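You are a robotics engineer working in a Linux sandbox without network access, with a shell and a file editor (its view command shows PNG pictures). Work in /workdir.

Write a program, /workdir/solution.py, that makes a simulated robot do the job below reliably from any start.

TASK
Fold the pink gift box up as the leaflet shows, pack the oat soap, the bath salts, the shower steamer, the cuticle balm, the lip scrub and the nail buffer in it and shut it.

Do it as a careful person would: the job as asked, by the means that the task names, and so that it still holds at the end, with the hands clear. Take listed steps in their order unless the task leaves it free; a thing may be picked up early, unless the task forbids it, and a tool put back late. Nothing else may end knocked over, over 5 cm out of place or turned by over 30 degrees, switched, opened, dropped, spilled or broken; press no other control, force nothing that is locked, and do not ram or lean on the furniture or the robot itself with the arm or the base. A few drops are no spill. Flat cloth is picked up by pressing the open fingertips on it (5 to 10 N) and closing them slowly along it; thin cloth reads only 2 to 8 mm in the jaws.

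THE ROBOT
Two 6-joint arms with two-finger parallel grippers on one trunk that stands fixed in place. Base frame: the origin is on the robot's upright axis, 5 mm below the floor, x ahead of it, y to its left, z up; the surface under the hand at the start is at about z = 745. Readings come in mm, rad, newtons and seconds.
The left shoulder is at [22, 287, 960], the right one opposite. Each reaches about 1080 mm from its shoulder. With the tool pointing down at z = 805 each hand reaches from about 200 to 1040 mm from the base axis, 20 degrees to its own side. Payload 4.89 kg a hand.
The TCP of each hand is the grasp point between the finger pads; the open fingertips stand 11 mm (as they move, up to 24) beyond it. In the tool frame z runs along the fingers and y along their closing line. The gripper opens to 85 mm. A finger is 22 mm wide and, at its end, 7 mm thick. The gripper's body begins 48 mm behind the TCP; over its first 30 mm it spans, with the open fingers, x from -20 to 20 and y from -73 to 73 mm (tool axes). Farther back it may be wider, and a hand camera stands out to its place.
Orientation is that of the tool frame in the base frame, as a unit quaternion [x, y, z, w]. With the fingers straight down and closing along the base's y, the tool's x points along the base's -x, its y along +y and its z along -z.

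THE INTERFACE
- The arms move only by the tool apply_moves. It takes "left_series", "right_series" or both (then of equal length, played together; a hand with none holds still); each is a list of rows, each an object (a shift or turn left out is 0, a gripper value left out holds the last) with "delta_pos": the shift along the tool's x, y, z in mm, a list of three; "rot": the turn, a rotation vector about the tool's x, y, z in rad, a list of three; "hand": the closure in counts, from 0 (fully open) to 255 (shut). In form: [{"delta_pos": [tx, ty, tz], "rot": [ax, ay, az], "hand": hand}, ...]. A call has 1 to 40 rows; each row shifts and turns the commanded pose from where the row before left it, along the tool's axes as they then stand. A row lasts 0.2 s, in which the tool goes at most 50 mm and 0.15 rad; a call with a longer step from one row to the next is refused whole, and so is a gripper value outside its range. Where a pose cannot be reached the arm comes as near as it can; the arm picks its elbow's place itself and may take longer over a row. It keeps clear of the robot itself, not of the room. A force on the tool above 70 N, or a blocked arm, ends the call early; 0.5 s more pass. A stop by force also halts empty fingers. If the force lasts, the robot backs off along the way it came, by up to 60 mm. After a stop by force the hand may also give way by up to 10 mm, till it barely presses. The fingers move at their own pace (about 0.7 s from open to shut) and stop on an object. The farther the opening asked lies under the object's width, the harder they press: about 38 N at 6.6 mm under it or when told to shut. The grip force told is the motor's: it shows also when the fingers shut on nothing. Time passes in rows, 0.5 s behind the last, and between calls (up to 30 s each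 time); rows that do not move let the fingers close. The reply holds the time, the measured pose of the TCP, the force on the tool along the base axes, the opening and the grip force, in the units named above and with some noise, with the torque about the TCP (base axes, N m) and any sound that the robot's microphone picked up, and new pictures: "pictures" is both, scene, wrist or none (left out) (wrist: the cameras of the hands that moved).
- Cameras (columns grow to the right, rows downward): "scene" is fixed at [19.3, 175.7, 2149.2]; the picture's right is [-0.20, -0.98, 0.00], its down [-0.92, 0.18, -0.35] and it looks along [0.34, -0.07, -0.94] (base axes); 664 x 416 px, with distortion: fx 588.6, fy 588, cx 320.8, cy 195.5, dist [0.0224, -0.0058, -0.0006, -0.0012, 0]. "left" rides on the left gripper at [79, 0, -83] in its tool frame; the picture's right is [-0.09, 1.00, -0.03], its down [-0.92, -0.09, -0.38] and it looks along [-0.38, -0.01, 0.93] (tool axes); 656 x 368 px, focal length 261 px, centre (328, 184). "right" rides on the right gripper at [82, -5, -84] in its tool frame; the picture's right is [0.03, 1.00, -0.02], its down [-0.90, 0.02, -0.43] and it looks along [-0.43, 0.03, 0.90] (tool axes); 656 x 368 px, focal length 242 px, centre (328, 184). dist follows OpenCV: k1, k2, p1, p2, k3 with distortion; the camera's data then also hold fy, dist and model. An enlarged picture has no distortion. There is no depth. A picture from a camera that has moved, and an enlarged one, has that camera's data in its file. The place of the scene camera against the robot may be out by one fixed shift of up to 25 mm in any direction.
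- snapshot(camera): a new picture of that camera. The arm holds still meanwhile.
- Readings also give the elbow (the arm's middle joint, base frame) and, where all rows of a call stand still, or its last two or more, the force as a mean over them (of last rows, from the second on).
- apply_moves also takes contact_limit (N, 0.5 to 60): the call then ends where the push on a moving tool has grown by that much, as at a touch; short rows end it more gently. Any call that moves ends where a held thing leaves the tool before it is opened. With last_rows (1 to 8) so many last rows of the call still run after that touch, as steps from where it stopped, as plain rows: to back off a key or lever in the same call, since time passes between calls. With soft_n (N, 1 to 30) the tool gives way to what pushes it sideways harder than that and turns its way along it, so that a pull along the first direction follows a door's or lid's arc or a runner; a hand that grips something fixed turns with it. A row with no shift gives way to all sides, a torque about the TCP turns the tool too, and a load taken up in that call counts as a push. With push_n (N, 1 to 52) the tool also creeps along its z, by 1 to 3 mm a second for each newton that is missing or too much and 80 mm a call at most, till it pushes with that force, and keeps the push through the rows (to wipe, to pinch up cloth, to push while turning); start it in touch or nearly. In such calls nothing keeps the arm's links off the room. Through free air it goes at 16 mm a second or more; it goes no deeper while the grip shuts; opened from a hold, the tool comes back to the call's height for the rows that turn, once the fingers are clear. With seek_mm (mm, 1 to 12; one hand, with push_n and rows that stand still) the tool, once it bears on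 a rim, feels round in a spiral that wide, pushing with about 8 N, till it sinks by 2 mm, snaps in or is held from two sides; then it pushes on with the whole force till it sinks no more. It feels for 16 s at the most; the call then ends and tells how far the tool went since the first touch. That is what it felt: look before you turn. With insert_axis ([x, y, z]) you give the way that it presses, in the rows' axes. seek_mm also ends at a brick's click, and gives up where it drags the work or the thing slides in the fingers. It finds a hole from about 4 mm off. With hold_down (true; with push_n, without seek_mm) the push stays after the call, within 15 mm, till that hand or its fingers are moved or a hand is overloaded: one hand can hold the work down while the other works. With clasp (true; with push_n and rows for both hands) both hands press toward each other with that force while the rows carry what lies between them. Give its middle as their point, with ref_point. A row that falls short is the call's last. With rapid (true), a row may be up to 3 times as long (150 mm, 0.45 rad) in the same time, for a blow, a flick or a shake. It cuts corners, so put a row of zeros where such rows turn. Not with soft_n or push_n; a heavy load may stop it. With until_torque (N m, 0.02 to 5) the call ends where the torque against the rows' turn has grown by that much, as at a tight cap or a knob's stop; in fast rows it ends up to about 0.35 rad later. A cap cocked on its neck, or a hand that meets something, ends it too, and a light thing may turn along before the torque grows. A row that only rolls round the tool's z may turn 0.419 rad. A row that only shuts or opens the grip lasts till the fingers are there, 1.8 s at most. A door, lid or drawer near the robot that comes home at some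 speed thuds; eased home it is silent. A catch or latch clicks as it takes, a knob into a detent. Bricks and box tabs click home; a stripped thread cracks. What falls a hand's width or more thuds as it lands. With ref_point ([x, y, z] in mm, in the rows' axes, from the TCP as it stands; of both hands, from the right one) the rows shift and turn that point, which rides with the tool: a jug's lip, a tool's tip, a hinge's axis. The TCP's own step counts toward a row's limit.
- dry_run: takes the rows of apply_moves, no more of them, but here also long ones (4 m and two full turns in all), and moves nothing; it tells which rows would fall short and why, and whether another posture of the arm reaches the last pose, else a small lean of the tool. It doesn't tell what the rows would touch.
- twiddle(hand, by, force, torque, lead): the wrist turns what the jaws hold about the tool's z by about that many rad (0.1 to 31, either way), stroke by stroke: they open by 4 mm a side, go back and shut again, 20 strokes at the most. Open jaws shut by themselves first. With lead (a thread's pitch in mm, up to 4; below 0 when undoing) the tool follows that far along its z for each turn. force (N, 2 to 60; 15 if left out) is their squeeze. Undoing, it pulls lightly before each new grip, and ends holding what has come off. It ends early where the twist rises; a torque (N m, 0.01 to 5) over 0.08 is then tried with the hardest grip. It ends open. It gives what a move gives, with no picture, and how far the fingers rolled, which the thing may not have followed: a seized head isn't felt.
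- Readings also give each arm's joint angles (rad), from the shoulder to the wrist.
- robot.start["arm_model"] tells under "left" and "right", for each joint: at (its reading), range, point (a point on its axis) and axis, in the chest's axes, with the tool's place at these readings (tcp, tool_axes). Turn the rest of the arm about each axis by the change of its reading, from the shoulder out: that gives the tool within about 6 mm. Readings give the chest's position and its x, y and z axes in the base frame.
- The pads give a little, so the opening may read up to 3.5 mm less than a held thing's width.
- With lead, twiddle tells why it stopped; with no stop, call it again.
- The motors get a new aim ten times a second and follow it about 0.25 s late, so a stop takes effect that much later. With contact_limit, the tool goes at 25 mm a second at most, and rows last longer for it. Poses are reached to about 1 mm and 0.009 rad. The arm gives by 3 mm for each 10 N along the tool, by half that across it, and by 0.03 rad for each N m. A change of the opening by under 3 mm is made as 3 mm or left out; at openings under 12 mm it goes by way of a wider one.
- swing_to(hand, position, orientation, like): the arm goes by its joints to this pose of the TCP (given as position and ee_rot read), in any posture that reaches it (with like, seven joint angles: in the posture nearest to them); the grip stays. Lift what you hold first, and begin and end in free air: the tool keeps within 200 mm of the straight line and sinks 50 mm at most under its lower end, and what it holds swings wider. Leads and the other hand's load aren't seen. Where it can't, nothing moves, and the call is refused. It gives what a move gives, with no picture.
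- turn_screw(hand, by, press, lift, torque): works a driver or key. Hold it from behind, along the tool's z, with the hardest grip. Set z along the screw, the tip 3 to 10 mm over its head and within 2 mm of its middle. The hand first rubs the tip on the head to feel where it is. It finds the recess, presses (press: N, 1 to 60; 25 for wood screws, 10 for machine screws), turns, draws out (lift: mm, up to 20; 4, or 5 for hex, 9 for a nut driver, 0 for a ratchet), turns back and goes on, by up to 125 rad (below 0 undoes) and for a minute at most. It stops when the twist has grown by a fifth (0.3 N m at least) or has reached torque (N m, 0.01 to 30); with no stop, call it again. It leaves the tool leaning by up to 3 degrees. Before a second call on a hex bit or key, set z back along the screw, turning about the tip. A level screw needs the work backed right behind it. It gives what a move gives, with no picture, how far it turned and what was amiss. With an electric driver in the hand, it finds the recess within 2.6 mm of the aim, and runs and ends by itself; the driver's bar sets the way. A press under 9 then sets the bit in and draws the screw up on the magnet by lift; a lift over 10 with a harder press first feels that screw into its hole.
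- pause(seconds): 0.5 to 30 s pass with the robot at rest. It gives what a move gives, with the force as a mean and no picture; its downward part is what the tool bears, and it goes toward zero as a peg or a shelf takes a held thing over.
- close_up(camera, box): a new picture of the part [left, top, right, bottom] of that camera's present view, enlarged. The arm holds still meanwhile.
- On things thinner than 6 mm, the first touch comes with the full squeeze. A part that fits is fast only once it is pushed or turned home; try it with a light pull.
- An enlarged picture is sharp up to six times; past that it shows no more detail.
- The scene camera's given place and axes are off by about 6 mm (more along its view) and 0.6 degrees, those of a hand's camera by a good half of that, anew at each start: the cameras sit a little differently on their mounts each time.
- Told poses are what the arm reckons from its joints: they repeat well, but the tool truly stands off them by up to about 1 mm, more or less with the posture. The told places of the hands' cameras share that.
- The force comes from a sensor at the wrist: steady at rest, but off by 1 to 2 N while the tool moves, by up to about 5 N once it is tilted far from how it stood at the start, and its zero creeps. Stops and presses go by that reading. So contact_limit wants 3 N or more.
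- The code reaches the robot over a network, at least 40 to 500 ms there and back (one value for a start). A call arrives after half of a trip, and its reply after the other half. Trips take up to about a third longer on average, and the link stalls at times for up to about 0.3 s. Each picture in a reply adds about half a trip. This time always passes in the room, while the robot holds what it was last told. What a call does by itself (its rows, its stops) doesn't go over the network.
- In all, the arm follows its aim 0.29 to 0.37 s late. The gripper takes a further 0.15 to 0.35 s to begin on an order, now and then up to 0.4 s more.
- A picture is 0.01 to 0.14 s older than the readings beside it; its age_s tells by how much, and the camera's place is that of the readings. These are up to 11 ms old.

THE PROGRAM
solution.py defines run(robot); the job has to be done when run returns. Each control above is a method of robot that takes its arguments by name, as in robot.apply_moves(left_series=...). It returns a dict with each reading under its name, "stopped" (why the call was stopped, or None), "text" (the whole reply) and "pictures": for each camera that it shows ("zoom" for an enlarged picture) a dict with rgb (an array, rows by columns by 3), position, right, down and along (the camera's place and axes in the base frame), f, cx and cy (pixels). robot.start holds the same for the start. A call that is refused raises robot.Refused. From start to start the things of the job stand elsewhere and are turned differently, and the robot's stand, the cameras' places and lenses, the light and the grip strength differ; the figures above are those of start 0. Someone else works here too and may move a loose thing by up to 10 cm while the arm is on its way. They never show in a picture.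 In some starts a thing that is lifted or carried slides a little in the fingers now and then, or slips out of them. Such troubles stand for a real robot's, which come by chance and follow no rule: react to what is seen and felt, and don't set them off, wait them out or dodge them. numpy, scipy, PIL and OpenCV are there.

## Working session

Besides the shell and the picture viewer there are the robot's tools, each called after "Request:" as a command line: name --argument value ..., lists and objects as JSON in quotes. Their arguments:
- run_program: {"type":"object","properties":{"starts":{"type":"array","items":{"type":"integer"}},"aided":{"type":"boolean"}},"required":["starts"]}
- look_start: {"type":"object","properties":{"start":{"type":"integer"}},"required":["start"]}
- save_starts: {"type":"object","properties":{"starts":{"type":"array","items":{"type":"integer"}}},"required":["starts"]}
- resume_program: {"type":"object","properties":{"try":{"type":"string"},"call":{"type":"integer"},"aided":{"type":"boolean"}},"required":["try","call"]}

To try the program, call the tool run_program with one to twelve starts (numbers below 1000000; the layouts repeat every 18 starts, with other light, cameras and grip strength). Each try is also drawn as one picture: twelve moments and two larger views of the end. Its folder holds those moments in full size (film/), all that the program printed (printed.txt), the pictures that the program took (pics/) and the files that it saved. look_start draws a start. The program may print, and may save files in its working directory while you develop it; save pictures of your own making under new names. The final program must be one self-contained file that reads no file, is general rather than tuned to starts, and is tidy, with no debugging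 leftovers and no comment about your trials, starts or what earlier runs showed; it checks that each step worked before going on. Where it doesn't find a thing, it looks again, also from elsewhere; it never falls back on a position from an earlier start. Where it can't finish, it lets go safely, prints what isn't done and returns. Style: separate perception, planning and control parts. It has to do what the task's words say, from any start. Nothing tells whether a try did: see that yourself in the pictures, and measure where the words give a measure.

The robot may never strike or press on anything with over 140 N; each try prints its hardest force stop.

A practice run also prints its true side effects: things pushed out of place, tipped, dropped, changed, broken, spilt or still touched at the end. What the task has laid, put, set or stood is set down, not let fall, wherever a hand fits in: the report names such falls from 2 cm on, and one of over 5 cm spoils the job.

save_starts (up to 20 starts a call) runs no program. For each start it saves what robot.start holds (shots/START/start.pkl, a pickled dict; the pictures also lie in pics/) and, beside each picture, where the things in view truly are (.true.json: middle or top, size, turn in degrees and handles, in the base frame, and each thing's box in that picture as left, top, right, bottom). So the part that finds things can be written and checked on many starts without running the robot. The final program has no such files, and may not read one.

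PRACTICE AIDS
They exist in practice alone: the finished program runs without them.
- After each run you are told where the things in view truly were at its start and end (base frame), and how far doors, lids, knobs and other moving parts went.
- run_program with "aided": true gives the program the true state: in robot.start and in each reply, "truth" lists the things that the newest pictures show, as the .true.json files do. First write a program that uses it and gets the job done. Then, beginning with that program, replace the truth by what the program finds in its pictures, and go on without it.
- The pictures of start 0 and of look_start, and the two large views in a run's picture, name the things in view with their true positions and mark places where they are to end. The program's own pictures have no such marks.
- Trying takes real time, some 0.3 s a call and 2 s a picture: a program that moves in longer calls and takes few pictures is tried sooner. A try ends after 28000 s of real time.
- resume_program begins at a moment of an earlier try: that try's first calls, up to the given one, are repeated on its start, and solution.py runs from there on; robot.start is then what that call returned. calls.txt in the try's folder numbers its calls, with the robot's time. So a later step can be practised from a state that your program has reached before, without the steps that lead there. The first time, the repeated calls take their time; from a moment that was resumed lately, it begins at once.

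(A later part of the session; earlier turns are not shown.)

```bash
cd /workdir && cat src/d_planning.py
```

```text
# ======================================================== planning: reach and room

SHOULDERS = {"left": vec(60, 420, 960), "right": vec(60, -420, 960)}
RESTS = {"left": vec(500, 480, 430), "right": vec(430, -300, 360)}
UPPER_ARM, FOREARM, WRIST_ASIDE, WRIST_AHEAD, HAND_LENGTH = 425.0, 392.0, 134.0, 100.0, 242.0
LIMB, UPPER_LIMB = 50.0, 72.0       # an arm's radius below and above the elbow
CAMERA = (80, 0, -83)
BOARD_RIM = 45.0        # the board stands out about so far round the things' middles
AMPLE = 20.0            # more room than this is no better

# A hand in its own frame: fingers, knuckles, links, body, camera, bracket, plug and wrist.
BLOCKS = np.array([[(-11, -16, -21), (11, 16, 24)], [(-20, -40, -45), (20, 40, -21)],
                   [(-20, -66, -78), (20, 66, -45)], [(-40, -40, -170), (40, 40, -70)],
                   [(70, -18, -117), (105, 18, -83)], [(30, -8, -135), (80, 8, -105)],
                   [(-56, -25, -120), (-30, 25, -80)], [(-50, -50, -310), (50, 50, -170)]], float)


def _block_points(step):
    points = []
    for low, high in BLOCKS:
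        grid = np.array(list(itertools.product(*[np.linspace(a, b, 2 + int((b - a) / step))
                                                 for a, b in zip(low, high)])))
        points.append(grid[((grid == low) | (grid == high)).sum(axis=1) >= 2])
    return np.vstack(points)


HAND_EDGES, HAND_CORNERS = _block_points(18), _block_points(np.inf)


def stack(poses):
    return np.array([pose.p for pose in poses]), np.array([pose.R for pose in poses])


class Arm:
    """An arm's shape, and its slack to the limits of its joints, at many poses at once."""

    def __init__(self, hand, p, R):
        self.p, self.R = p, R
        side, up = np.sign(SHOULDERS[hand][1]), vec(0, 0, 1)
        wrist = p - HAND_LENGTH * R[..., 2] - SHOULDERS[hand]
        radius = np.maximum(np.linalg.norm(wrist[..., :2], axis=-1), WRIST_ASIDE)
        heading = bearing(wrist) + side * np.degrees(np.arcsin(WRIST_ASIDE / radius))
        ahead = np.stack([cos(heading), sin(heading), 0 * heading], axis=-1)
        outboard = side * np.cross(up, ahead)
        link = side * np.cross(R[..., 2], outboard)
        link /= np.linalg.norm(link, axis=-1, keepdims=True)
        bend = wrist - WRIST_AHEAD * link
        end = bend + WRIST_ASIDE * outboard
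        span = np.linalg.norm(end, axis=-1, keepdims=True)
        rise = np.arcsin(end[..., 2:] / span) + np.arccos(
            np.clip((UPPER_ARM ** 2 + span ** 2 - FOREARM ** 2) / (2 * UPPER_ARM * span), -1, 1))
        elbow = UPPER_ARM * (ahead * np.cos(rise) + up * np.sin(rise))
        roll = np.degrees(np.arccos(np.clip(-np.sum(link * R[..., 0], axis=-1), -1, 1)))
        self.radius, self.yaw = radius, heading + wrap(bearing(-R[..., 0]) - heading)
        self.slack = np.minimum(np.minimum(span[..., 0] - 150, 812 - span[..., 0]), 5 * (171 - roll))
        self.balls = SHOULDERS[hand] + np.stack(
            [wrist, bend, (bend + end) / 2, end + 30 * outboard]
            + [end + (elbow - end) * share for share in np.linspace(0, 1, 6)]
            + [elbow * share - WRIST_ASIDE * outboard for share in (0, 0.3, 0.6, 1)], axis=-2)

    def points(self, local):
        return self.p[..., None, :] + local @ np.swapaxes(self.R, -1, -2)

    def distance(self, points, gap=0):
        """From the hand, opened so far, to the nearest of the points."""
        q = (points - self.p[..., None, :]) @ self.R
        half = np.diff(BLOCKS, axis=1)[:, 0] / 2
        half[:3, 1] += gap * vec(0.5, 0.3, 0.08)
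        outside = np.maximum(abs(q[..., None, :] - BLOCKS.mean(axis=1)) - half, 0)
        return np.sqrt(np.einsum("...i,...i", outside, outside).min(axis=(-1, -2)))

    def clearance(self, other):
        """The least distance between this arm, at any of its poses, and the other at its one."""
        limbs = np.linalg.norm(self.balls[..., None, :] - other.balls, axis=-1).min() - 2 * LIMB
        return min(limbs, *(a.distance(points).min() - radius for a, b in ((self, other), (other, self))
                            for points, radius in ((b.points(HAND_EDGES), 0), (b.balls[..., 1:-4, :], LIMB),
                                                   (b.balls[..., -4:, :], UPPER_LIMB))))


class Room(NamedTuple):
    """The bounds of the work: the table's level, near edge and left end, the leaflet and the things."""
    level: float
    near: tuple
    far: float
    left: float
    things: np.ndarray = np.empty((0, 3))

    @classmethod
    def around(cls, box):
        _, (far, left, _) = box.bounds()
        return cls(box["z"], (box["x"] - 120, 0), far, left)

    def inside(self, points):
        """How far the points lie from the table's near edge."""
        return points[:, 0] - self.near[0] - self.near[1] * points[:, 1]

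    def margin(self, arm):
        """How far the arm keeps from its own limits, the wall, the leaflet, its stand and the table."""
        def free(points, radius):
            x, y, height = points[..., 0], points[..., 1], points[..., 2] - self.level
            wall = self.left + 230 - y
            leaflet = np.maximum(self.far + 25 + 0.45 * height - x, height - 300)
            stand = np.maximum(x - 160, height - 70)
            return np.minimum(wall, np.minimum(leaflet, stand)).min(axis=-1) - radius

        table = arm.balls[..., 2].min(axis=-1) - self.level - LIMB - 20
        reach = np.minimum(arm.slack, 10 * arm.slack)       # unlike the other bounds, it has nothing to spare
        return np.min([reach, table, free(arm.balls, LIMB), free(arm.points(HAND_CORNERS), 0)], axis=0)

    def apart(self, box):
        """How far the box keeps from the things' middles and the ground between them."""
        board = [a + (b - a) * share for a, b in itertools.combinations_with_replacement(self.things, 2)
                 for share in (0, 0.33, 0.67)]
        low, high = box.but({"x": 0, "y": 0, "yaw": 0}).bounds()
        local = box.local(np.reshape(board, (-1, 3)))
        return np.linalg.norm((local - np.clip(local, low, high))[:, :2], axis=1).min(initial=np.inf)

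    def spacing(self, box):
        """How far the box keeps from the leaflet, the table's edges and the things' board."""
        _, (far, left, _) = box.bounds()
        support = self.inside(box.point([(-102, -HALF_Y, 0), (-102, HALF_Y, 0), (-30, LID_END, 0)])).min()
        return vec(self.far - far, self.left - left, support, self.apart(box) - BOARD_RIM)

    def rest(self, hand):
        return Pose(RESTS[hand] + (0, 0, self.level), DOWN)


def viewpoint(room, hand, target, height, yaw, pitch):
    """A pose in which the hand's camera looks at the target, from as nearly above as the arm can."""
    slants = [(0, 0), *itertools.product(range(0, 360, 45), (8, 16, 24, 32))]
    poses = [tool(target + lean(*slant)[:, 2] * height, lean(*slant) @ rz(yaw) @ ry(pitch), CAMERA)
             for slant in slants]
    margins = np.minimum(room.margin(Arm(hand, *stack(poses))), AMPLE)
    return poses[np.argmax(margins - [0.5 * angle for _, angle in slants])]


def waypoints(starts, paths, step, swing):
    """The paths of one or both hands, cut into common rows of at most that step and swing."""
    tracks = {hand: [starts[hand]] for hand in paths}
    for goals in zip(*paths.values()):
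        legs = [(track, track[-1], goal, Rotation.from_matrix(track[-1].R.T @ goal.R).as_rotvec(degrees=True))
                for track, goal in zip(tracks.values(), goals)]
        count = 1 + int(max(max(np.linalg.norm(goal.p - start.p) / step, np.linalg.norm(by) / swing)
                            for _, start, goal, by in legs))
        for track, start, goal, by in legs:
            track += [Pose(start.p + (goal.p - start.p) * share, start.R @ turn(by, share), goal.gap)
                      for share in np.arange(1, count + 1) / count]
    return {hand: track[1:] for hand, track in tracks.items()}


def route(room, hand, start, goal, level, other):
    """A way up, across over that level and down, and how far it keeps from the other arm's pose."""
    def lifted(pose, z):
        return pose.raised(max(0, z - Arm(hand, pose.p, pose.R).points(HAND_CORNERS)[:, 2].min())).opened(None)

    def along(poses):
        return Arm(hand, *stack(waypoints({hand: poses[0]}, {hand: poses[1:]}, 30, 6)[hand]))

    upright = rz(Arm(hand, *stack([start, goal])).yaw.mean()) @ DOWN
    obstacle, options = Arm(OTHER[hand], other.p, other.R), []
    for aside, extra in itertools.product((0, 120), (0, 80, 200)):
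        first, last = lifted(start, level + extra), lifted(goal, level + extra)
        middle = (first.p + last.p) / 2 + (0, aside * np.sign(SHOULDERS[hand][1]), 0)
        for between in [[]] + [[Pose(middle, R)] for R in (upright, first.R, last.R)]:
            path = [first, *between, last.opened(goal.gap), goal]
            clearance = along([start] + path).clearance(obstacle)
            lack = min(clearance - AMPLE, 0) + min(room.margin(along(path[:-1])).min(), 0)
            if lack == 0:
                return path, clearance
            options.append((lack - 0.1 * len(options), path, clearance))
    return max(options, key=lambda option: option[0])[1:]


# ====================================================== planning: hands and places

class Way(NamedTuple):
    """A motion by one hand, which may be rolled half a turn, and what speaks against it."""
    hand: str
    motion: object
    flipped: bool = False
    cost: float = 0.0

    def pose(self, local):
        return local._replace(R=local.R @ rz(180)) if self.flipped else local

    def poses(self):
        return [self.pose(pose) for pose in self.motion.poses()]


class Hold(NamedTuple):
    """A pose in which the other hand presses on the box meanwhile."""
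    pose: Pose
    force: float
    cost: float = 0.0


class Task(NamedTuple):
    """The ways to do a step, the holds for it, and the folds that the box passes through."""
    ways: list
    holds: list = []
    passes: list = []


def either_roll(hand, motion, cost=0):
    ways = [Way(hand, motion, flipped) for flipped in (False, True)]
    return [way._replace(cost=cost + np.mean([abs(bearing(-pose.R[:, 0])) for pose in way.poses()]) / 45)
            for way in ways]


def presses(ys, xs=(0, -35, 35)):
    """Holds with the shut fingertips on the card, leaning any way with the camera aside or above."""
    holds = []
    for x, y, toward, tilt, camera in itertools.product(xs, ys, range(0, 360, 45), (20, 35), (0, 90, -90)):
        rotation = lean(toward, tilt) @ rz(toward + camera)
        corner = -np.sign(np.round((rotation @ DOWN)[2, :2], 2)) * (FINGER, 7)
        holds.append(Hold(tool((x, y, CARD), rotation, (*corner, TIP), 0), 32,
                          abs(x - xs[0]) / 20 + abs(y - ys[0]) / 60 + abs(wrap(toward + camera)) / 60))
    return holds


FLOOR_HOLDS, LID_HOLDS = presses((0, -35, 35, -65, 65)), presses((172, 215, 255, 290), (0, -35, 35, -65, 65))
FRONT_HOLDS = [hold._replace(cost=hold.cost + 3.5) for x in (-70, 70) for hold in presses([-165], [x])]
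RIM_HOLDS = [hold._replace(pose=hold.pose.shifted((x, 0, 0)), cost=hold.cost + abs(x) / 30) for x in (0, -55, 55)
             for hold in [Hold(tool((0, 2.5 - HALF_Y, RIM), rz(yaw), gap=0), 12, abs(yaw - 90) / 45)
                          for yaw in (90, 0, -90)] + [Hold(Shut.guide(20), 12, 5)]]


def board_holds(box, things):
    """Holds that keep the board in place through one of the things on it, best through the farthest."""
    holds = []
    for thing in things:
        x, y, _ = box.local(thing.top)
        holds += [Hold(hold.pose.raised(BOARD + thing.kind.height), 5, hold.cost + y / 5) for hold in presses([y], [x])]
    return holds


def folding(name, end, **others):
    return [{name: angle, **others} for angle in np.linspace(60, end, 5)]


def wall_task(side):
    outward = vec(SIDES[side], 0, 0)
    ways = [way for hand, y, cost in (("left", 45, 0), ("right", -45, 3))
            for way in either_roll(hand, Flap(outward * HALF_X + (0, y, 0), outward, HEIGHT, OVERFOLD), cost)]
    return Task(ways, FLOOR_HOLDS, folding(f"{side} wall", OVERFOLD))


def ear_task(side, end, start=SPLAY):
    nearer, holds = ("right", FLOOR_HOLDS + FRONT_HOLDS) if end == "front" else ("left", RIM_HOLDS)
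    fork = Fork(SIDES[side], ENDS[end], start)
    return Task(either_roll(nearer, fork) + either_roll(OTHER[nearer], fork, 8), holds,
                folding(f"{side} {end} ear", OVERFOLD))


def front_task(start=0):
    lifts = [(FrontLift(vec(sx, 0, 0), 96 - start), 3 + 3 * sx) for sx in (-1, 1)]
    return Task([way for lift in lifts for way in either_roll("right", *lift)],
                [hold._replace(force=42) for hold in FLOOR_HOLDS], [{}])


def pinch_task(sides, ys):
    return Task([way for hand in HANDS for side in sides for y in ys for way in either_roll(hand, Pinch(SIDES[side], y))])


def roll_task(creased=False):
    return Task(either_roll("right", Roll(creased)), FLOOR_HOLDS, [{"front wall": 90, "wall top": 90}])


def tip_task():
    return Task([Way(hand, Pinch(sx, -20, 50, 88), cost=2 + 2 * sx + 4 * (hand == "left"))
                 for hand in HANDS for sx in (-1, 1)])


LID_FLAT = {"back wall": 0, "floor": 18}        # pressing the lid down rocks the tray up


def wing_task(side):
    outward = vec(SIDES[side], 0, 0)
    ways = [way for hand, y, cost in (("left", 270, 0), ("left", 222, 3), ("right", 222, 8))
            for way in either_roll(hand, Flap(outward * LID_X + (0, y, 0), outward, FLAP, OVERFOLD), cost)]
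    return Task(ways, LID_HOLDS, folding(f"{side} wing", OVERFOLD, **LID_FLAT))


def tuck_task(end=136):
    return Task(either_roll("left", Flap(vec(0, LID_END, 0), vec(0, 1, 0), FLAP, end)), LID_HOLDS,
                folding("tuck flap", end, **LID_FLAT))


def pack_task():
    return Task([way for tilt in (0, 12, 24) for way in either_roll("right", Carry(tilt), tilt / 4)])


def shut_task(start=0):
    return Task([Way("left", Shut(start))], [Hold(Shut.guide(20), 0)])


def push_task(distance):
    return Task([way for hand in HANDS for way in either_roll(hand, Push(distance))])


def comfort(room, hand, poses, boxes):
    """The arm's margin in each of these poses (columns) for each place of the box (rows)."""
    p, R = stack(poses)
    arm = Arm(hand, np.array([box.point(p) for box in boxes]), np.array([box.axes @ R for box in boxes]))
    return np.minimum(room.margin(arm), AMPLE)


def access(room, hand, poses):
    """The arm's margin in each of these poses of the base frame, and on the way down to it."""
    p, R = stack(poses)
    return np.min([np.minimum(room.margin(Arm(hand, p + (0, 0, z), R)), AMPLE) for z in (0, 2 * RIM)], axis=0)


def steadiness(room, hand, poses):
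    """The margin for pressing in each pose: over the table, and away from the shoulder, where the arm judders."""
    support = 4 * (room.inside(np.array([pose.point() for pose in poses])) - 12)
    return np.min([access(room, hand, poses), support, (Arm(hand, *stack(poses)).radius - 325) / 2], axis=0)


class Plan(NamedTuple):
    way: Way
    hold: Optional[Hold]
    margin: float


def shunning(task, failed):
    """The task, with those ways and leans of the holding hand made dearer that were part of failed plans."""
    def same_way(a, b):
        return a.hand == b.hand and all(map(np.allclose, a.poses()[0][:2], b.poses()[0][:2]))

    def same_lean(a, b):
        return b is not None and a.pose.R[:, 2] @ b.pose.R[:, 2] > 0.99

    def dearer(options, same, others):
        return [option._replace(cost=option.cost + 10 * sum(same(option, other) for other in others))
                for option in options]

    return task._replace(ways=dearer(task.ways, same_way, [plan.way for plan in failed]),
                         holds=dearer(task.holds, same_lean, [plan.hold for plan in failed]))


def plan_task(room, box, task):
    """The way, and the hold for it, that leave the most room at the least cost."""
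    margins = [comfort(room, way.hand, way.poses(), [box]).min() for way in task.ways]
    if not task.holds:
        return max((Plan(way, None, margin) for way, margin in zip(task.ways, margins)),
                   key=lambda plan: plan.margin - plan.way.cost)
    holding = {hand: steadiness(room, OTHER[hand], [box.pose(hold.pose) for hold in task.holds]) for hand in HANDS}
    options = [(min(margin, holding[way.hand][i]), way, hold)
               for way, margin in zip(task.ways, margins) for i, hold in enumerate(task.holds)]
    card = np.vstack([box.but(change).edges()[0] for change in task.passes] + [box.origin + 1e4])
    best, best_score = None, -np.inf
    for margin, way, hold in sorted(options, key=lambda option: option[1].cost + option[2].cost - option[0]):
        cost = way.cost + hold.cost
        if margin - cost <= best_score:
            break
        holder = Arm(OTHER[way.hand], *box.pose(hold.pose)[:2])
        margin = min(margin, 4 * (holder.distance(card[card[:, 2] > box["z"] + hold.pose.point()[2] + 3]) - 6))
        if margin - cost > best_score:
            worker = Arm(way.hand, *stack([box.pose(pose) for pose in way.poses()]))
            margin = min(margin, 2 * (worker.clearance(holder) - 11))
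        if margin - cost > best_score:
            best, best_score = Plan(way, hold, margin), margin - cost
    return best


def plan_place(room, box, tasks):
    """Where to slide the box so that the arms reach best, above all for the first of the tasks."""
    allowed = np.minimum(room.spacing(box), (0, -100, -32, 35)) - 1
    shifts = itertools.product(range(-140, 201, 20), range(-160, 121, 40), range(-24, 25, 8))
    places = [box.but({"x": box["x"] + x, "y": box["y"] + y, "yaw": box["yaw"] + by}) for x, y, by in shifts]
    places = [place for place in places if (room.spacing(place) >= allowed).all()]
    scores = -vec(*[np.linalg.norm(place.origin - box.origin) / 60 + abs(place["yaw"] - box["yaw"]) / 18
                    + 2 * (place != box) for place in places])
    scores += np.minimum([room.spacing(place) for place in places], (0, 0, 0, 10)) @ (0, 0.05, 0.1, 3)

    def reach(task):
        """How well each way of the task (rows) suits each place (columns), as if the arms could not meet."""
        holds = [hold.pose for hold in task.holds[::1 + len(task.holds) // 32]]
        holding = {hand: comfort(room, OTHER[hand], holds, places).max(axis=1) if holds else AMPLE for hand in HANDS}
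        return np.array([np.minimum(comfort(room, way.hand, way.poses(), places).min(axis=1), holding[way.hand])
                         - way.cost for way in task.ways])

    first, *later = tasks
    scores += sum(reach(task).max(axis=0) for task in later) / 3
    hopes, yaws = scores + reach(first), vec(*[place["yaw"] for place in places])
    options = [(row[i], way, i) for way, row in zip(first.ways, hopes)
               for i in {places.index(box), *(np.argmax(row - 1e4 * (yaws != yaw)) for yaw in set(yaws))}]
    best, best_score = box, -np.inf
    for hope, way, i in sorted(options, key=lambda option: -option[0]):
        if hope <= best_score:
            break
        score = scores[i] + plan_task(room, places[i], first._replace(ways=[way])).margin - way.cost
        if score > best_score:
            best, best_score = places[i], score
    return best


def off_board(room, box):
    """The nearest place, straight away from the things, where the box is well clear of their board."""
    away = bearing(box.origin - room.things.mean(axis=0))
    while room.apart(box) < BOARD_RIM + 25:
        box = box.but({"x": box["x"] + 5 * cos(away), "y": box["y"] + 5 * sin(away)})
    return box


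class Transfer(NamedTuple):
    """The poses in which a thing is picked up and set down, and the room for the fingers round it."""
    pick: Pose
    put: Pose
    free: float
    score: float


def next_slot(packed, thing):
    """The place for a thing in its row of the tray, next to the packed ones, given by their rims."""
    y = next(y for y, names in ROWS.items() if thing.name in names)
    end = min([ROW_END] + [rim[:, 0].min() - 4 for rim in packed if abs(rim[:, 1] - y).min() < 28])
    return vec(end - thing.kind.length * (1 + thing.scale) / 4, y, CARD)


def in_tray(box, thing):
    return bool((abs(box.local(thing.top)[:2]) < (HALF_X, HALF_Y)).all())


def clear_of_flaps(rim):
    """Whether a thing in the tray leaves room for the lid's wings and tuck flap."""
    return abs(rim[:, 0]).max() < ROW_END + 7 and rim[:, 1].min() > 18 - HALF_Y


def plan_transfer(room, box, thing, others, packed):
    """The grip across a thing that clears its neighbours and reaches its slot in the tray."""
    kind, gap, slot = thing.kind, thing.kind.width * thing.scale + 16, next_slot(packed, thing)
    period = 15 if kind.round else 90 if kind.width == kind.length else 180
    foot = vec(*thing.top[:2], room.level + (CARD if in_tray(box, thing) else BOARD))
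    card = box.edges()[0]
    walls = np.vstack([card[card[:, 2] > box["z"] + 20], foot + 1e4])
    neighbours = np.vstack([other.rim()[0] for other in others] + [box.point(rim) for rim in packed] + [walls[::2]])
    options = []
    for way in pack_task().ways:
        put = box.pose(way.pose(way.motion.at(slot, 0, gap - 8)))
        putting = Arm("right", put.p, put.R)
        margin = access(room, "right", [put])[0] + min(putting.distance(walls), 5) - way.cost
        picks = [way.pose(way.motion.at(foot, thing.yaw + by, gap)) for by in range(0, 360, period)]
        picking = Arm("right", *stack(picks))
        free = np.minimum(picking.distance(neighbours, gap - 20), 14)
        scores = access(room, "right", picks) + 2 * free - abs(picking.yaw - putting.yaw) / 45
        best = np.argmax(scores)
        options.append(Transfer(picks[best], put, free[best], scores[best] + margin))
    return max(options, key=lambda transfer: transfer.score)
```

```bash
cd /workdir && cat src/z_dev.py && cat dev/x_front.py && ls runs | tail -20
```

```text
# ---------------------------------------------------------------- dev only
import pickle, base64, traceback, builtins
from PIL import Image
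np.set_printoptions(suppress=True, precision=1, linewidth=200)
PLACE = ("x", "y", "yaw")
STATE = None; UNTIL = 99
ONLY = None
class Spy:
    def __init__(s, r): s.r = r; s.start = r.start; s.Refused = r.Refused; s.n = 0; s.T = {}; s.t = 0; s.N = {}
    def __getattr__(s, name):
        def f(**k):
            s.n += 1; o = getattr(s.r, name)(**k); s.t = o.get('time', s.t)
            if o.get('pictures'):
                for t in o.get('truth') or []:
                    key = t['name'].replace('pink gift ', '').replace('box ', ''); s.T[key] = t; s.N[key] = s.n
            if o.get('stopped') and 'as was asked' not in o['stopped']: log('  STOP', o['stopped'][:150])
            for l in o['text'].split('\n'):
                if l.startswith('heard') or (name == 'apply_moves' and not re.match(r'(time|head pan|left_|right_|\w+ joints allow|chest|stop|$)', l)): log('  TXT', l[:200])
            return o
        return f
def log(*a):
    with open('log.txt', 'a') as f: builtins.print(f'{SPY.n}@{SPY.t:.0f}', *a, file=f)
def print(*a): log(*a)
NAMES = {k: k.replace('near', 'left').replace('far', 'right') for k in PANELS}
NAMES.update({'near wall': 'left side', 'far wall': 'right side', 'near wing': 'left lid wing', 'far wing': 'right lid wing', 'tuck flap': 'lid flap'})
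def tplace():
    T = {k: t for k, t in SPY.T.items() if SPY.N[k] >= SPY.n - 1}
    L = {'left side': (-95.7, 0), 'right side': (95.7, 0), 'front wall': (0, -89.7), 'back wall': (0, 89.7)}
    P = [L[k] for k in L if k in T]; W = [T[k]['pivot'][:2] for k in L if k in T]
    if 'box' in T: P += [(0, 0)]; W += [T['box']['centre'][:2]]
    if len(P) < 2: return None
    P = np.array(P) @ (1, 1j); W = np.array(W) @ (1, 1j)
    q = np.sum((W - W.mean()) * np.conj(P - P.mean())); q /= abs(q); c = W.mean() - q * P.mean()
    return vec(c.real, c.imag, np.degrees(np.angle(q)))
def compare(box):
    t = tplace(); e = vec(*[box[k] for k in PLACE])
    o = f"at{e.round().astype(int).tolist()}" + ('' if t is None else f" err{(e - t).round(1).tolist()}")
    for k in PANELS:
        tv = SPY.T.get(NAMES[k], {}).get('now') if SPY.N.get(NAMES[k], -9) >= SPY.n - 1 else None
        if (abs(box[k]) > 1.5 or abs(tv or 0) > 1.5) and not (abs(box[k] - 90) < 1.5 and abs((90 if tv is None else tv) - 90) < 2.5):
            o += f" {''.join(w[0] for w in k.split())}{'g' * ('wing' in k)}={box[k]:.0f}" + ('' if tv is None else f'/{tv:.0f}')
    return o.replace(', ', ',')
def hook(name, after=None, before=None, owner=None):
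    f = getattr(owner, name) if owner else globals()[name]
    def g(*a, **k):
        if before: before(*a, **k)
        r = f(*a, **k)
        if after: after(r, *a, **k)
        return r
    setattr(owner, name, g) if owner else globals().__setitem__(name, g)
def state(j): return dict(box=dict(j.box), mounts=j.mounts, room=tuple(j.room), things={k: tuple(t) for k, t in j.things.items()}, clicks=j.arms.clicks, n=SPY.n)
def keep(name, o):
    with open(name + '.pkl', 'ab') as f: pickle.dump(o, f)
hook('locate', lambda r, v, b, s: (log(f'look {r.points} {r.share:.2f}', compare(r.box)), keep('looks', dict(n=SPY.n, box=dict(b), sought=s, fit=dict(r.box), mounts=JOB.mounts, T={k: t for k, t in SPY.T.items() if SPY.N[k] == SPY.n}))))
hook('confirm', lambda r, j, h, **k: log(f'  confirm {LAST[0].points} {LAST[0].share:.2f}', compare(LAST[0].box).split(' ')[1:2]), owner=Bench)
LAST = [None]
hook('fit_outline', lambda r, *a: LAST.__setitem__(0, r))
hook('follow_edge', lambda r, h, m, p, z: log(f'  lift {r} push{p:.1f} z{z:.1f}'))
def trace(r, h, *poses, **k):
    with open('trace.txt', 'a') as f: builtins.print(SPY.n, h.name[0], poses[-1].point().round(1), 'off', h.beyond(poses[-1]), 'F', h.force(), 'O', h.arms.force(OTHER[h.name]) @ h.box.axes, 'g', h.arms.gap(h.name), file=f)
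hook('move', trace, owner=Hand)
hook('find_things', lambda r, *a: log('  things', ' '.join(f"{k.split()[1]}:{t.score:.2f}" + (f"{(t.top[:2] - SPY.T[k]['centre'][:2]).round().astype(int).tolist()}" if k in SPY.T else '') for k, t in r.items()).replace(', ', ',')))
hook('press', lambda r, h, p, f: log(f'  press {h.force().round()}'), owner=Hand)
hook('touch', lambda r, h, p, s: log(f'  touch {h.name} {r:.1f}'), owner=Hand)
def _plan(j, task, work, check=False):
    p = j.plan(task); h = p.hold and p.hold.pose
    keep('states', dict(state(j), step=None))
    log(f"{type(p.way.motion).__name__} {p.way.hand}{' flip' * p.way.flipped} m{p.margin:.0f}" + (f" hold{h.point()[:2].round()} to{bearing(-h.R[:, 2]):.0f}/{np.degrees(np.arccos(-h.R[2, 2])):.0f} cam{bearing(h.R[:, 0]):.0f}" if h else ''))
hook('perform', before=_plan, owner=Bench)
hook('survey', lambda r, j: log('survey', compare(j.box), f"z{j.box['z']:.1f}", SPY.T.get('box', {}).get('centre'), j.mounts, f"far{j.room.far - j.box['x']:.0f}"), owner=Bench)
_check = Arms._check_arrival
def check(a, hands):
    aims = dict(a.aim)
    try: _check(a, hands)
    except Setback:
        for h in hands: log('  ASTRAY', h, aims[h].p, a.pose(h).p - aims[h].p, Rotation.from_matrix(a.pose(h).R @ aims[h].R.T).as_rotvec(degrees=True), a.force(h), a.reading[h + '_joint angles'])
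        raise
Arms._check_arrival = check
_run, _steps = run, Job.steps
def steps(j):
    global JOB; JOB = j; first = 0
    if STATE:
        s = pickle.loads(base64.b64decode(STATE)); first = s['step']; SPY.n = s['n']
        j.box, j.mounts, j.room, j.things, j.arms.clicks = Box(s['box']), s['mounts'], Room(*s['room']), {k: Thing(*t) for k, t in s['things'].items()}, s['clicks']
    def one(i, f):
        log(f'STEP {i}'); keep('states', dict(state(j), step=i)); f()
    return [(n, partial(one, i, f)) for i, (n, f) in enumerate(_steps(j))][first:UNTIL] if not ONLY else [(n, partial(one, i, f)) for i, (n, f) in enumerate(_steps(j)) if i in ONLY]
Job.steps = steps
def run(robot):
    global SPY; SPY = Spy(robot)
    try: _run(SPY)
    except Exception: log(traceback.format_exc()[-900:])
    builtins.print([l[:90] for l in open('log.txt') if 'setback' in l or 'not done' in l or 'Error' in l][:4])
def fronts(j):
    def work(hand, m):
        for i in range(3):
            try: lift_edge(hand, Short(m.outward, 23))
            except Setback as s: log('setback', s)
        lift_edge(hand, m)
    j.attempt(front_task(0), work); j.inspect(0, **{"front wall": (0, 55)})
class Short(FrontLift):
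    dwell = 0.5; enough = 23
078_start2042
079_start2009
080_start2009
081_start2009
082_start2009
083_start2010
083_start2053
083_start2054
083_start2057
083_start2059
083_start2063
083_start2064
083_start2065
083_start2066
083_start2067
083_start2069
083_start2072
084_start2065
085_start2065
086_start2065
```

```bash
cd /workdir && awk '$1>=145 && $1<=243' runs/086_start2065/trace.txt | sed 's/  */ /g; s/\[ /[/g' | cut -c1-100 | head -110; head -30 runs/086_start2065/log.txt
```

```text
145 l [0.1 -8.5 -8.6] off [1.2 1.5 10.2] F [-4.2 3. 22.9] O [0.1 0.1 -0.1] g 0.0
146 l [-0.8 -9.1 -16.5] off [2.1 2.2 17.9] F [-5.2 3.1 37.7] O [0.1 0.2 -0.1] g 0.0
149 r [-113.1 -170.5 13.9] off [-1.1 -0.4 0.9] F [0.1 -0.1 0.7] O [-5.8 2. 38.5] g 19.5
150 r [-68.1 -170.5 4.4] off [-0.6 0.2 1. ] F [0.1 -0.4 0. ] O [-5.4 1.8 38. ] g 19.5
151 r [-68.1 -170.5 0.4] off [-0.9 0.2 1.3] F [-0.1 0.2 1.1] O [-5.9 1.8 38.6] g 19.5
152 r [-68.1 -170.5 -0.6] off [-0.8 0.2 2.2] F [-1.2 2.1 3.1] O [-5.4 1.9 38.3] g 19.5
153 r [-68.1 -170.5 -1.6] off [-0.8 0.1 3. ] F [0.9 1. 4.9] O [-5. 1.7 37.9] g 19.5
154 r [-68.1 -170.5 13.4] off [-0.7 -0.5 0.8] F [-0.3 0.5 -1.6] O [-5. 2. 38.2] g 19.5
155 r [-115.1 -170.5 3.2] off [-0.5 0.4 1. ] F [-0.2 -0.4 0. ] O [-4.7 1.9 37.6] g 19.5
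156 r [-111.1 -170.5 1.6] off [-0.9 0.3 1. ] F [-0.8 -0.1 0.3] O [-5. 1.9 38.1] g 19.5
157 r [-109.1 -170.5 -0.1] off [-0.7 -0.4 0.7] F [-0.1 -0. 0.1] O [-5.1 1.7 38.7] g 19.5
158 r [-107.1 -170.5 -0.4] off [-0.8 0.3 0.7] F [0.2 0.4 -0.3] O [-4.9 1.7 38.6] g 19.5
159 r [-105.1 -170.5 -0.5] off [-0.9 0.1 0.6] F [-0. -0.4 -0.5] O [-4.8 1.4 38. ] g 19.5
160 r [-103.1 -170.5 -0.5] off [-0.8 0. 1. ] F [-0.6 -0.1 -0.3] O [-4.7 1.7 38.4] g 19.5
161 r [-101.1 -170.5 -0.7] off [-1.9 0.2 1.5] F [-3.6 -0.3 0.5] O [-4.4 1.8 38.1] g 19.5
162 r [-100.1 -170.5 -1.2] off [-2.5 0.1 2.1] F [-5.6 -0.5 5.2] O [-3.9 1.8 37.9] g 19.5
163 r [-99.4 -170.5 0.5] off [-0.9 0.2 1.1] F [-0.6 0.5 0.4] O [-4. 1.4 38.2] g 19.5
164 r [-97.4 -170.5 -0.5] off [-0.9 0.4 2.2] F [-2.2 0.4 2.2] O [-3.8 1.4 37.7] g 19.5
165 r [-95.8 -170.5 0.1] off [-0.8 0.1 1.6] F [-0.8 0.3 1.4] O [-4.1 1.6 38.3] g 19.5
166 r [-119.1 -170.5 3. ] off [-1. -0. 0.8] F [0.1 0. -0.5] O [-4.5 1.4 38.6] g 19.5
167 r [-115.1 -170.5 1.4] off [-1.4 -0.6 0.6] F [0.4 0.2 -0.2] O [-4. 1.2 38.2] g 19.5
168 r [-113.1 -170.5 0. ] off [-1. 0.4 0.9] F [0.1 0.3 -0.2] O [-4. 1.4 37.7] g 19.5
169 r [-111.1 -170.5 -0.6] off [-0.2 0.4 0.9] F [0. -0.3 -0.2] O [-3.7 1.4 38.3] g 19.5
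170 r [-109.1 -170.5 -0.8] off [-0.7 -0.1 0.8] F [-0.3 0.6 -0.3] O [-4.2 1.3 38.5] g 19.5
171 r [-107.1 -170.5 -0.8] off [-0.6 -0.2 1.2] F [-0.3 0.3 -0.6] O [-4.4 1.5 38.8] g 19.5
172 r [-105.1 -170.5 -1.1] off [-0.6 -0.5 0.7] F [-0.5 0.1 -1.1] O [-3.9 1.6 38.3] g 19.5
173 r [-103.1 -170.5 -0.8] off [-0.7 0.1 1. ] F [0. -0.1 -0.6] O [-3.9 1.4 38.3] g 19.5
174 r [-101.1 -170.5 -1. ] off [-1.6 0. 1.5] F [-3.4 0.1 0.8] O [-3.4 1.2 37.8] g 19.5
175 r [-100. -170.5 -1.3] off [-2.5 -0.1 1.8] F [-4.6 0.2 1.1] O [-3.2 1.1 37.9] g 19.5
176 r [-99.2 -170.5 -1.7] off [-2.6 -0.1 2. ] F [-5.6 0.1 2.9] O [-2.4 0.7 37.4] g 19.5
177 r [-98.5 -170.5 -0.8] off [-0.2 0.4 2.4] F [-4.2 -1.5 7.1] O [-2.6 1.2 38.1] g 19.5
178 r [-97.7 -170.5 1.5] off [-1. -0.2 1. ] F [-0.2 -0.1 -0.5] O [-1.9 0.8 37.4] g 19.5
179 r [-95.7 -170.5 -0.3] off [-0.7 0.2 2. ] F [-0.8 -0. 1.6] O [-1.6 0.6 37.4] g 19.5
180 r [-93.7 -169.9 6.6] off [-0.3 0. 0.7] F [0.2 0.1 -1.1] O [-1.8 1. 37.5] g 19.5
181 r [-108.7 -169.9 6.6] off [-0.6 -0.1 1.6] F [0.5 0.5 -0.7] O [-1.6 1. 37.3] g 19.5
182 r [-104.4 -170.5 3. ] off [-0.9 -0.5 0.9] F [0.3 0.3 -0.1] O [-1.9 0.8 37.9] g 19.5
183 r [-100.4 -170.5 1.4] off [-0.3 0.4 1.2] F [-0.7 -0. -0.5] O [-1.5 0.6 37. ] g 19.5
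184 r [-98.4 -170.5 -0.4] off [-0.9 0. 1.9] F [-0.8 0.6 0.7] O [-1.5 0.7 37.4] g 19.5
185 r [-96.4 -170.5 -1.5] off [-0.8 0. 3.1] F [-3.1 -0.3 4.1] O [-1.3 0.5 36.8] g 19.5
186 r [-95.1 -170.5 -0.2] off [-0.9 0.3 1.7] F [-1.9 0.2 2.7] O [-1.4 0.7 37.1] g 19.5
187 r [-93.5 -170.5 0.6] off [-0.8 -0.1 0.9] F [-0.9 -0. 0.5] O [-1.7 0.5 37.4] g 19.5
188 r [-91.5 -170.5 -0.5] off [-1.1 -0.4 2. ] F [-2. 0. 2.3] O [-1.1 0.5 37.4] g 19.5
189 r [-89.9 -170.5 0.1] off [-0.7 -0.2 1.4] F [-0.5 -0.1 1. ] O [-1.5 0.5 37.9] g 19.5
190 r [-87.9 -170.5 -0.9] off [-0.8 0.1 2.3] F [-1.7 -0.1 2.8] O [-0.9 0.6 37. ] g 19.5
191 r [-108.4 -170.5 2.9] off [-0.4 0.2 0.8] F [0.5 0.2 0.1] O [-1.7 0.7 37.8] g 19.5
192 r [-104.4 -170.5 1.3] off [-1. 0.1 0.4] F [-0.2 0.3 0.1] O [-1.4 0.2 37.7] g 19.5
193 r [-102.4 -170.5 0. ] off [-1. 0.1 0.4] F [-0.3 0.5 -0.1] O [-1.2 0.5 37.1] g 19.5
194 r [-100.4 -170.5 -0.4] off [-1. 0.3 1.9] F [-1.8 -0.1 1.7] O [-1.2 0.7 37. ] g 19.5
195 r [-98.7 -170.5 0.1] off [-0.9 0.1 1.5] F [-0.9 0.4 0.5] O [-1.4 0.5 37.5] g 19.5
196 r [-96.7 -170.5 -1.2] off [-0.9 0.2 2.9] F [-2.4 0.2 2.4] O [-0.8 0.6 36.8] g 19.5
197 r [-95.3 -170.5 -0.5] off [-1. 0.2 2.1] F [-2.1 0.3 2.4] O [-1.2 0.5 37.5] g 19.5
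198 r [-93.7 -170.5 0.2] off [-0.6 0.1 1.2] F [-1.4 0.4 1. ] O [-1.5 0.6 37.6] g 19.5
199 r [-91.9 -170.5 -0.9] off [-0.6 0.2 2.4] F [-2.2 -0.3 2.7] O [-0.9 0.6 37.2] g 19.5
200 r [-112.4 -170.5 2.7] off [-0.6 -0.3 1. ] F [0.2 0.2 -0.1] O [-1.6 0.7 37.8] g 19.5
201 r [-108.4 -170.5 1.1] off [-0.9 -0.4 1.2] F [0.3 0.2 0.1] O [-1. 0.3 37.5] g 19.5
202 r [-106.4 -170.5 -0.7] off [-0.8 -0.3 1.3] F [-0.1 0.6 0.1] O [-1.6 0.6 37.6] g 19.5
203 r [-104.4 -170.5 -1.3] off [-0.9 -0.4 0.9] F [-0.9 0.3 0.2] O [-1.3 0.5 37.3] g 19.5
204 r [-102.4 -170.5 -1.2] off [-0.8 0. 0.8] F [-0.9 0.4 0.8] O [-1.4 0.6 37.6] g 19.5
205 r [-100.5 -170.5 -1.1] off [-1.2 -0. 1.6] F [-3.5 0.1 1.1] O [-1. 0.5 37.2] g 19.5
206 r [-99.4 -170.5 -1.7] off [-1.9 -0.1 2.2] F [-4.4 -0.2 2.9] O [-0.9 0.4 37.1] g 19.5
207 r [-98.6 -170.5 -0.9] off [-2.4 -0. 1.3] F [-5. 0.1 1.1] O [-1.1 0.5 37.2] g 19.5
208 r [-97.9 -170.5 -1.3] off [-2.6 -0.3 1.8] F [-5.5 0.6 1.1] O [-0.6 0.4 37.2] g 19.5
209 r [-97.2 -170.5 -1.8] off [-0.7 0.4 3.1] F [-2.4 0.8 4.2] O [-0.4 0.1 36.9] g 19.5
210 r [-95.7 -170.5 -0.5] off [-0.5 0.5 1.9] F [-1.8 0.4 2.4] O [-0.4 0.1 37.2] g 19.5
211 r [-94. -169.9 6.3] off [-0.9 0.2 0.5] F [0.6 0.1 -0.8] O [-0.6 0.2 37.5] g 19.5
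212 r [-109. -169.9 6.3] off [-0.9 -0.1 1.6] F [0.5 0.4 -0.2] O [-0.5 0.1 37.2] g 19.5
213 r [-104.2 -170.5 2.7] off [-1. -0.2 0.9] F [0.7 0.2 1.1] O [-0.6 0.3 37.7] g 19.5
214 r [-100.2 -170.5 1.1] off [-0.7 0.1 0.7] F [-0.2 -0. -0.5] O [-0.6 0.4 37.3] g 19.5
215 r [-98.2 -170.5 -0.4] off [-0.5 0.2 2. ] F [-0.3 0.1 1.4] O [-0.5 0.2 37.5] g 19.5
216 r [-96.2 -170.5 -1.7] off [-1.7 0.2 3.2] F [-3.3 -0.3 5.4] O [-0. 0.2 36.9] g 19.5
217 r [-95.1 -170.5 0. ] off [-1.4 -0.1 1.5] F [-1.3 0.6 1.5] O [-0.2 0.3 37.3] g 19.5
218 r [-93.2 -170.5 -1.2] off [-1.6 0.3 2.7] F [-3.7 -0.2 4.4] O [-0.1 0.2 37.1] g 19.5
219 r [-92.2 -170.5 0.1] off [-1.1 0. 1.4] F [-0.7 0.4 0.9] O [-0.6 0.1 37.3] g 19.5
220 r [-90.2 -170.5 -1.1] off [-1. 0.1 2.8] F [-2.1 0.2 1.9] O [0.2 0.2 36.8] g 19.5
221 r [-88.6 -170.5 -0.6] off [-1.1 0.2 2.1] F [-2.3 -0.1 2.4] O [-0.1 0.2 37.3] g 19.5
222 r [-87.1 -170.5 0. ] off [-0.7 -0.1 1.5] F [-0.5 0. 1.1] O [-0.5 0.2 37.4] g 19.5
223 r [-108.2 -170.5 2.6] off [-0.3 -0.4 0.5] F [0.9 0.4 0.2] O [-0.3 -0.1 37.5] g 19.5
224 r [-104.2 -170.5 1. ] off [-0.8 -0.4 0.8] F [0.1 -0.1 -0.4] O [-0.4 0. 37.2] g 19.5
225 r [-102.2 -170.5 -0.5] off [-0.3 -0.4 0.6] F [0.1 0.1 -0.6] O [-1. -0. 37.6] g 19.5
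226 r [-100.2 -170.5 -0.9] off [-0.9 0.1 1.6] F [-2.1 -0.1 0.9] O [-0.2 -0.1 37.4] g 19.5
227 r [-98.7 -170.5 -1.7] off [-1. 0. 3.4] F [-3.2 -0.4 4. ] O [-0.2 -0.1 37.1] g 19.5
228 r [-97.5 -170.5 -0.4] off [-0.8 0.2 1.7] F [-2.1 -0.4 2.9] O [-0.2 -0.1 37.1] g 19.5
229 r [-95.9 -170.5 0.4] off [-0.8 0.2 1.1] F [-0.3 0.6 1.3] O [-0.3 0.1 37.5] g 19.5
230 r [-93.9 -170.5 -1. ] off [-1.5 0.2 2.5] F [-1.9 0.3 3.1] O [-0.2 0.1 37. ] g 19.5
231 r [-92.2 -170.5 -0.1] off [-0.9 -0.5 1.6] F [-1. 0.3 1.5] O [-0.3 0.2 37.5] g 19.5
232 r [-90.3 -170.5 -1.4] off [-1.2 0.4 2.7] F [-3.6 -1.1 4.8] O [0.1 0.2 37.1] g 19.5
233 r [-112.2 -170.5 2.4] off [-1. -0.1 1.6] F [-0. -0.4 -0.1] O [-0.3 0.1 37.4] g 19.5
234 r [-108.2 -170.5 0.8] off [-0.4 -0.5 0.5] F [-0.2 0.1 -0.3] O [-0.4 -0.1 37.5] g 19.5
235 r [-106.2 -170.5 -0.5] off [-0.6 -0.3 1.1] F [-0.3 -0. -0.2] O [-0.5 0. 37.6] g 19.5
236 r [-104.2 -170.5 -1.4] off [-0.5 0. 1. ] F [-0.4 -0.3 0.1] O [-0.6 0. 37.4] g 19.5
237 r [-102.2 -170.5 -1.5] off [-0.6 -0.1 1. ] F [-0.7 -0. 0.4] O [-0.2 -0.2 37.5] g 19.5
238 r [-100.2 -170.5 -1.6] off [-1. -0.3 1.2] F [-3.1 -0.3 1.2] O [-0.4 0. 37.5] g 19.5
239 r [-99. -170.5 -1.7] off [-1.9 -0.3 1.4] F [-4.5 -0.1 1.2] O [-0.3 -0.1 37.2] g 19.5
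240 r [-98.2 -170.5 -1.9] off [-2.1 -0.2 1.4] F [-5.4 -0.4 1.2] O [-0.2 -0.2 37.2] g 19.5
241 r [-97.5 -170.5 -2. ] off [-2.4 0.1 1.5] F [-6.4 -2.3 1.6] O [0.1 -0.1 37. ] g 19.1
242 r [-97.5 -169.9 4.9] off [-0.4 0.2 1.1] F [-0.2 -0.3 -0.5] O [0. 0. 37.] g 19.5
243 r [-112.5 -169.9 4.9] off [-0.2 -0.1 1.4] F [1. -0.1 0.2] O [-0.1 -0.1 37. ] g 19.5
141@0 FrontLift right m20 hold[ 0. -7.] to90/20 cam180
144@336   touch left -1.0
146@339   press [-5.  3. 38.]
148@342   confirm 63 0.89 ['err[-1.8,1.9,1.1]']
181@378   lift False push10.4 z-0.2
212@409   lift False push10.1 z-0.4
243@440   lift False push6.6 z-1.9
243@440 setback the card's edge kept slipping off the finger
289@487   lift False push7.7 z-1.1
302@502   lift True push7.6 z-1.2
326@530   lift True push8.5 z-0.3
353@565   lift True push9.9 z-0.4
358@578 look 274 0.95 at[763,223,-7] err[-0.5,-0.3,0.4] fw=43/43 nw=86/86 nfe=97/92 nbe=-26 fbe=-21/-21
358@578 done: fronts
```

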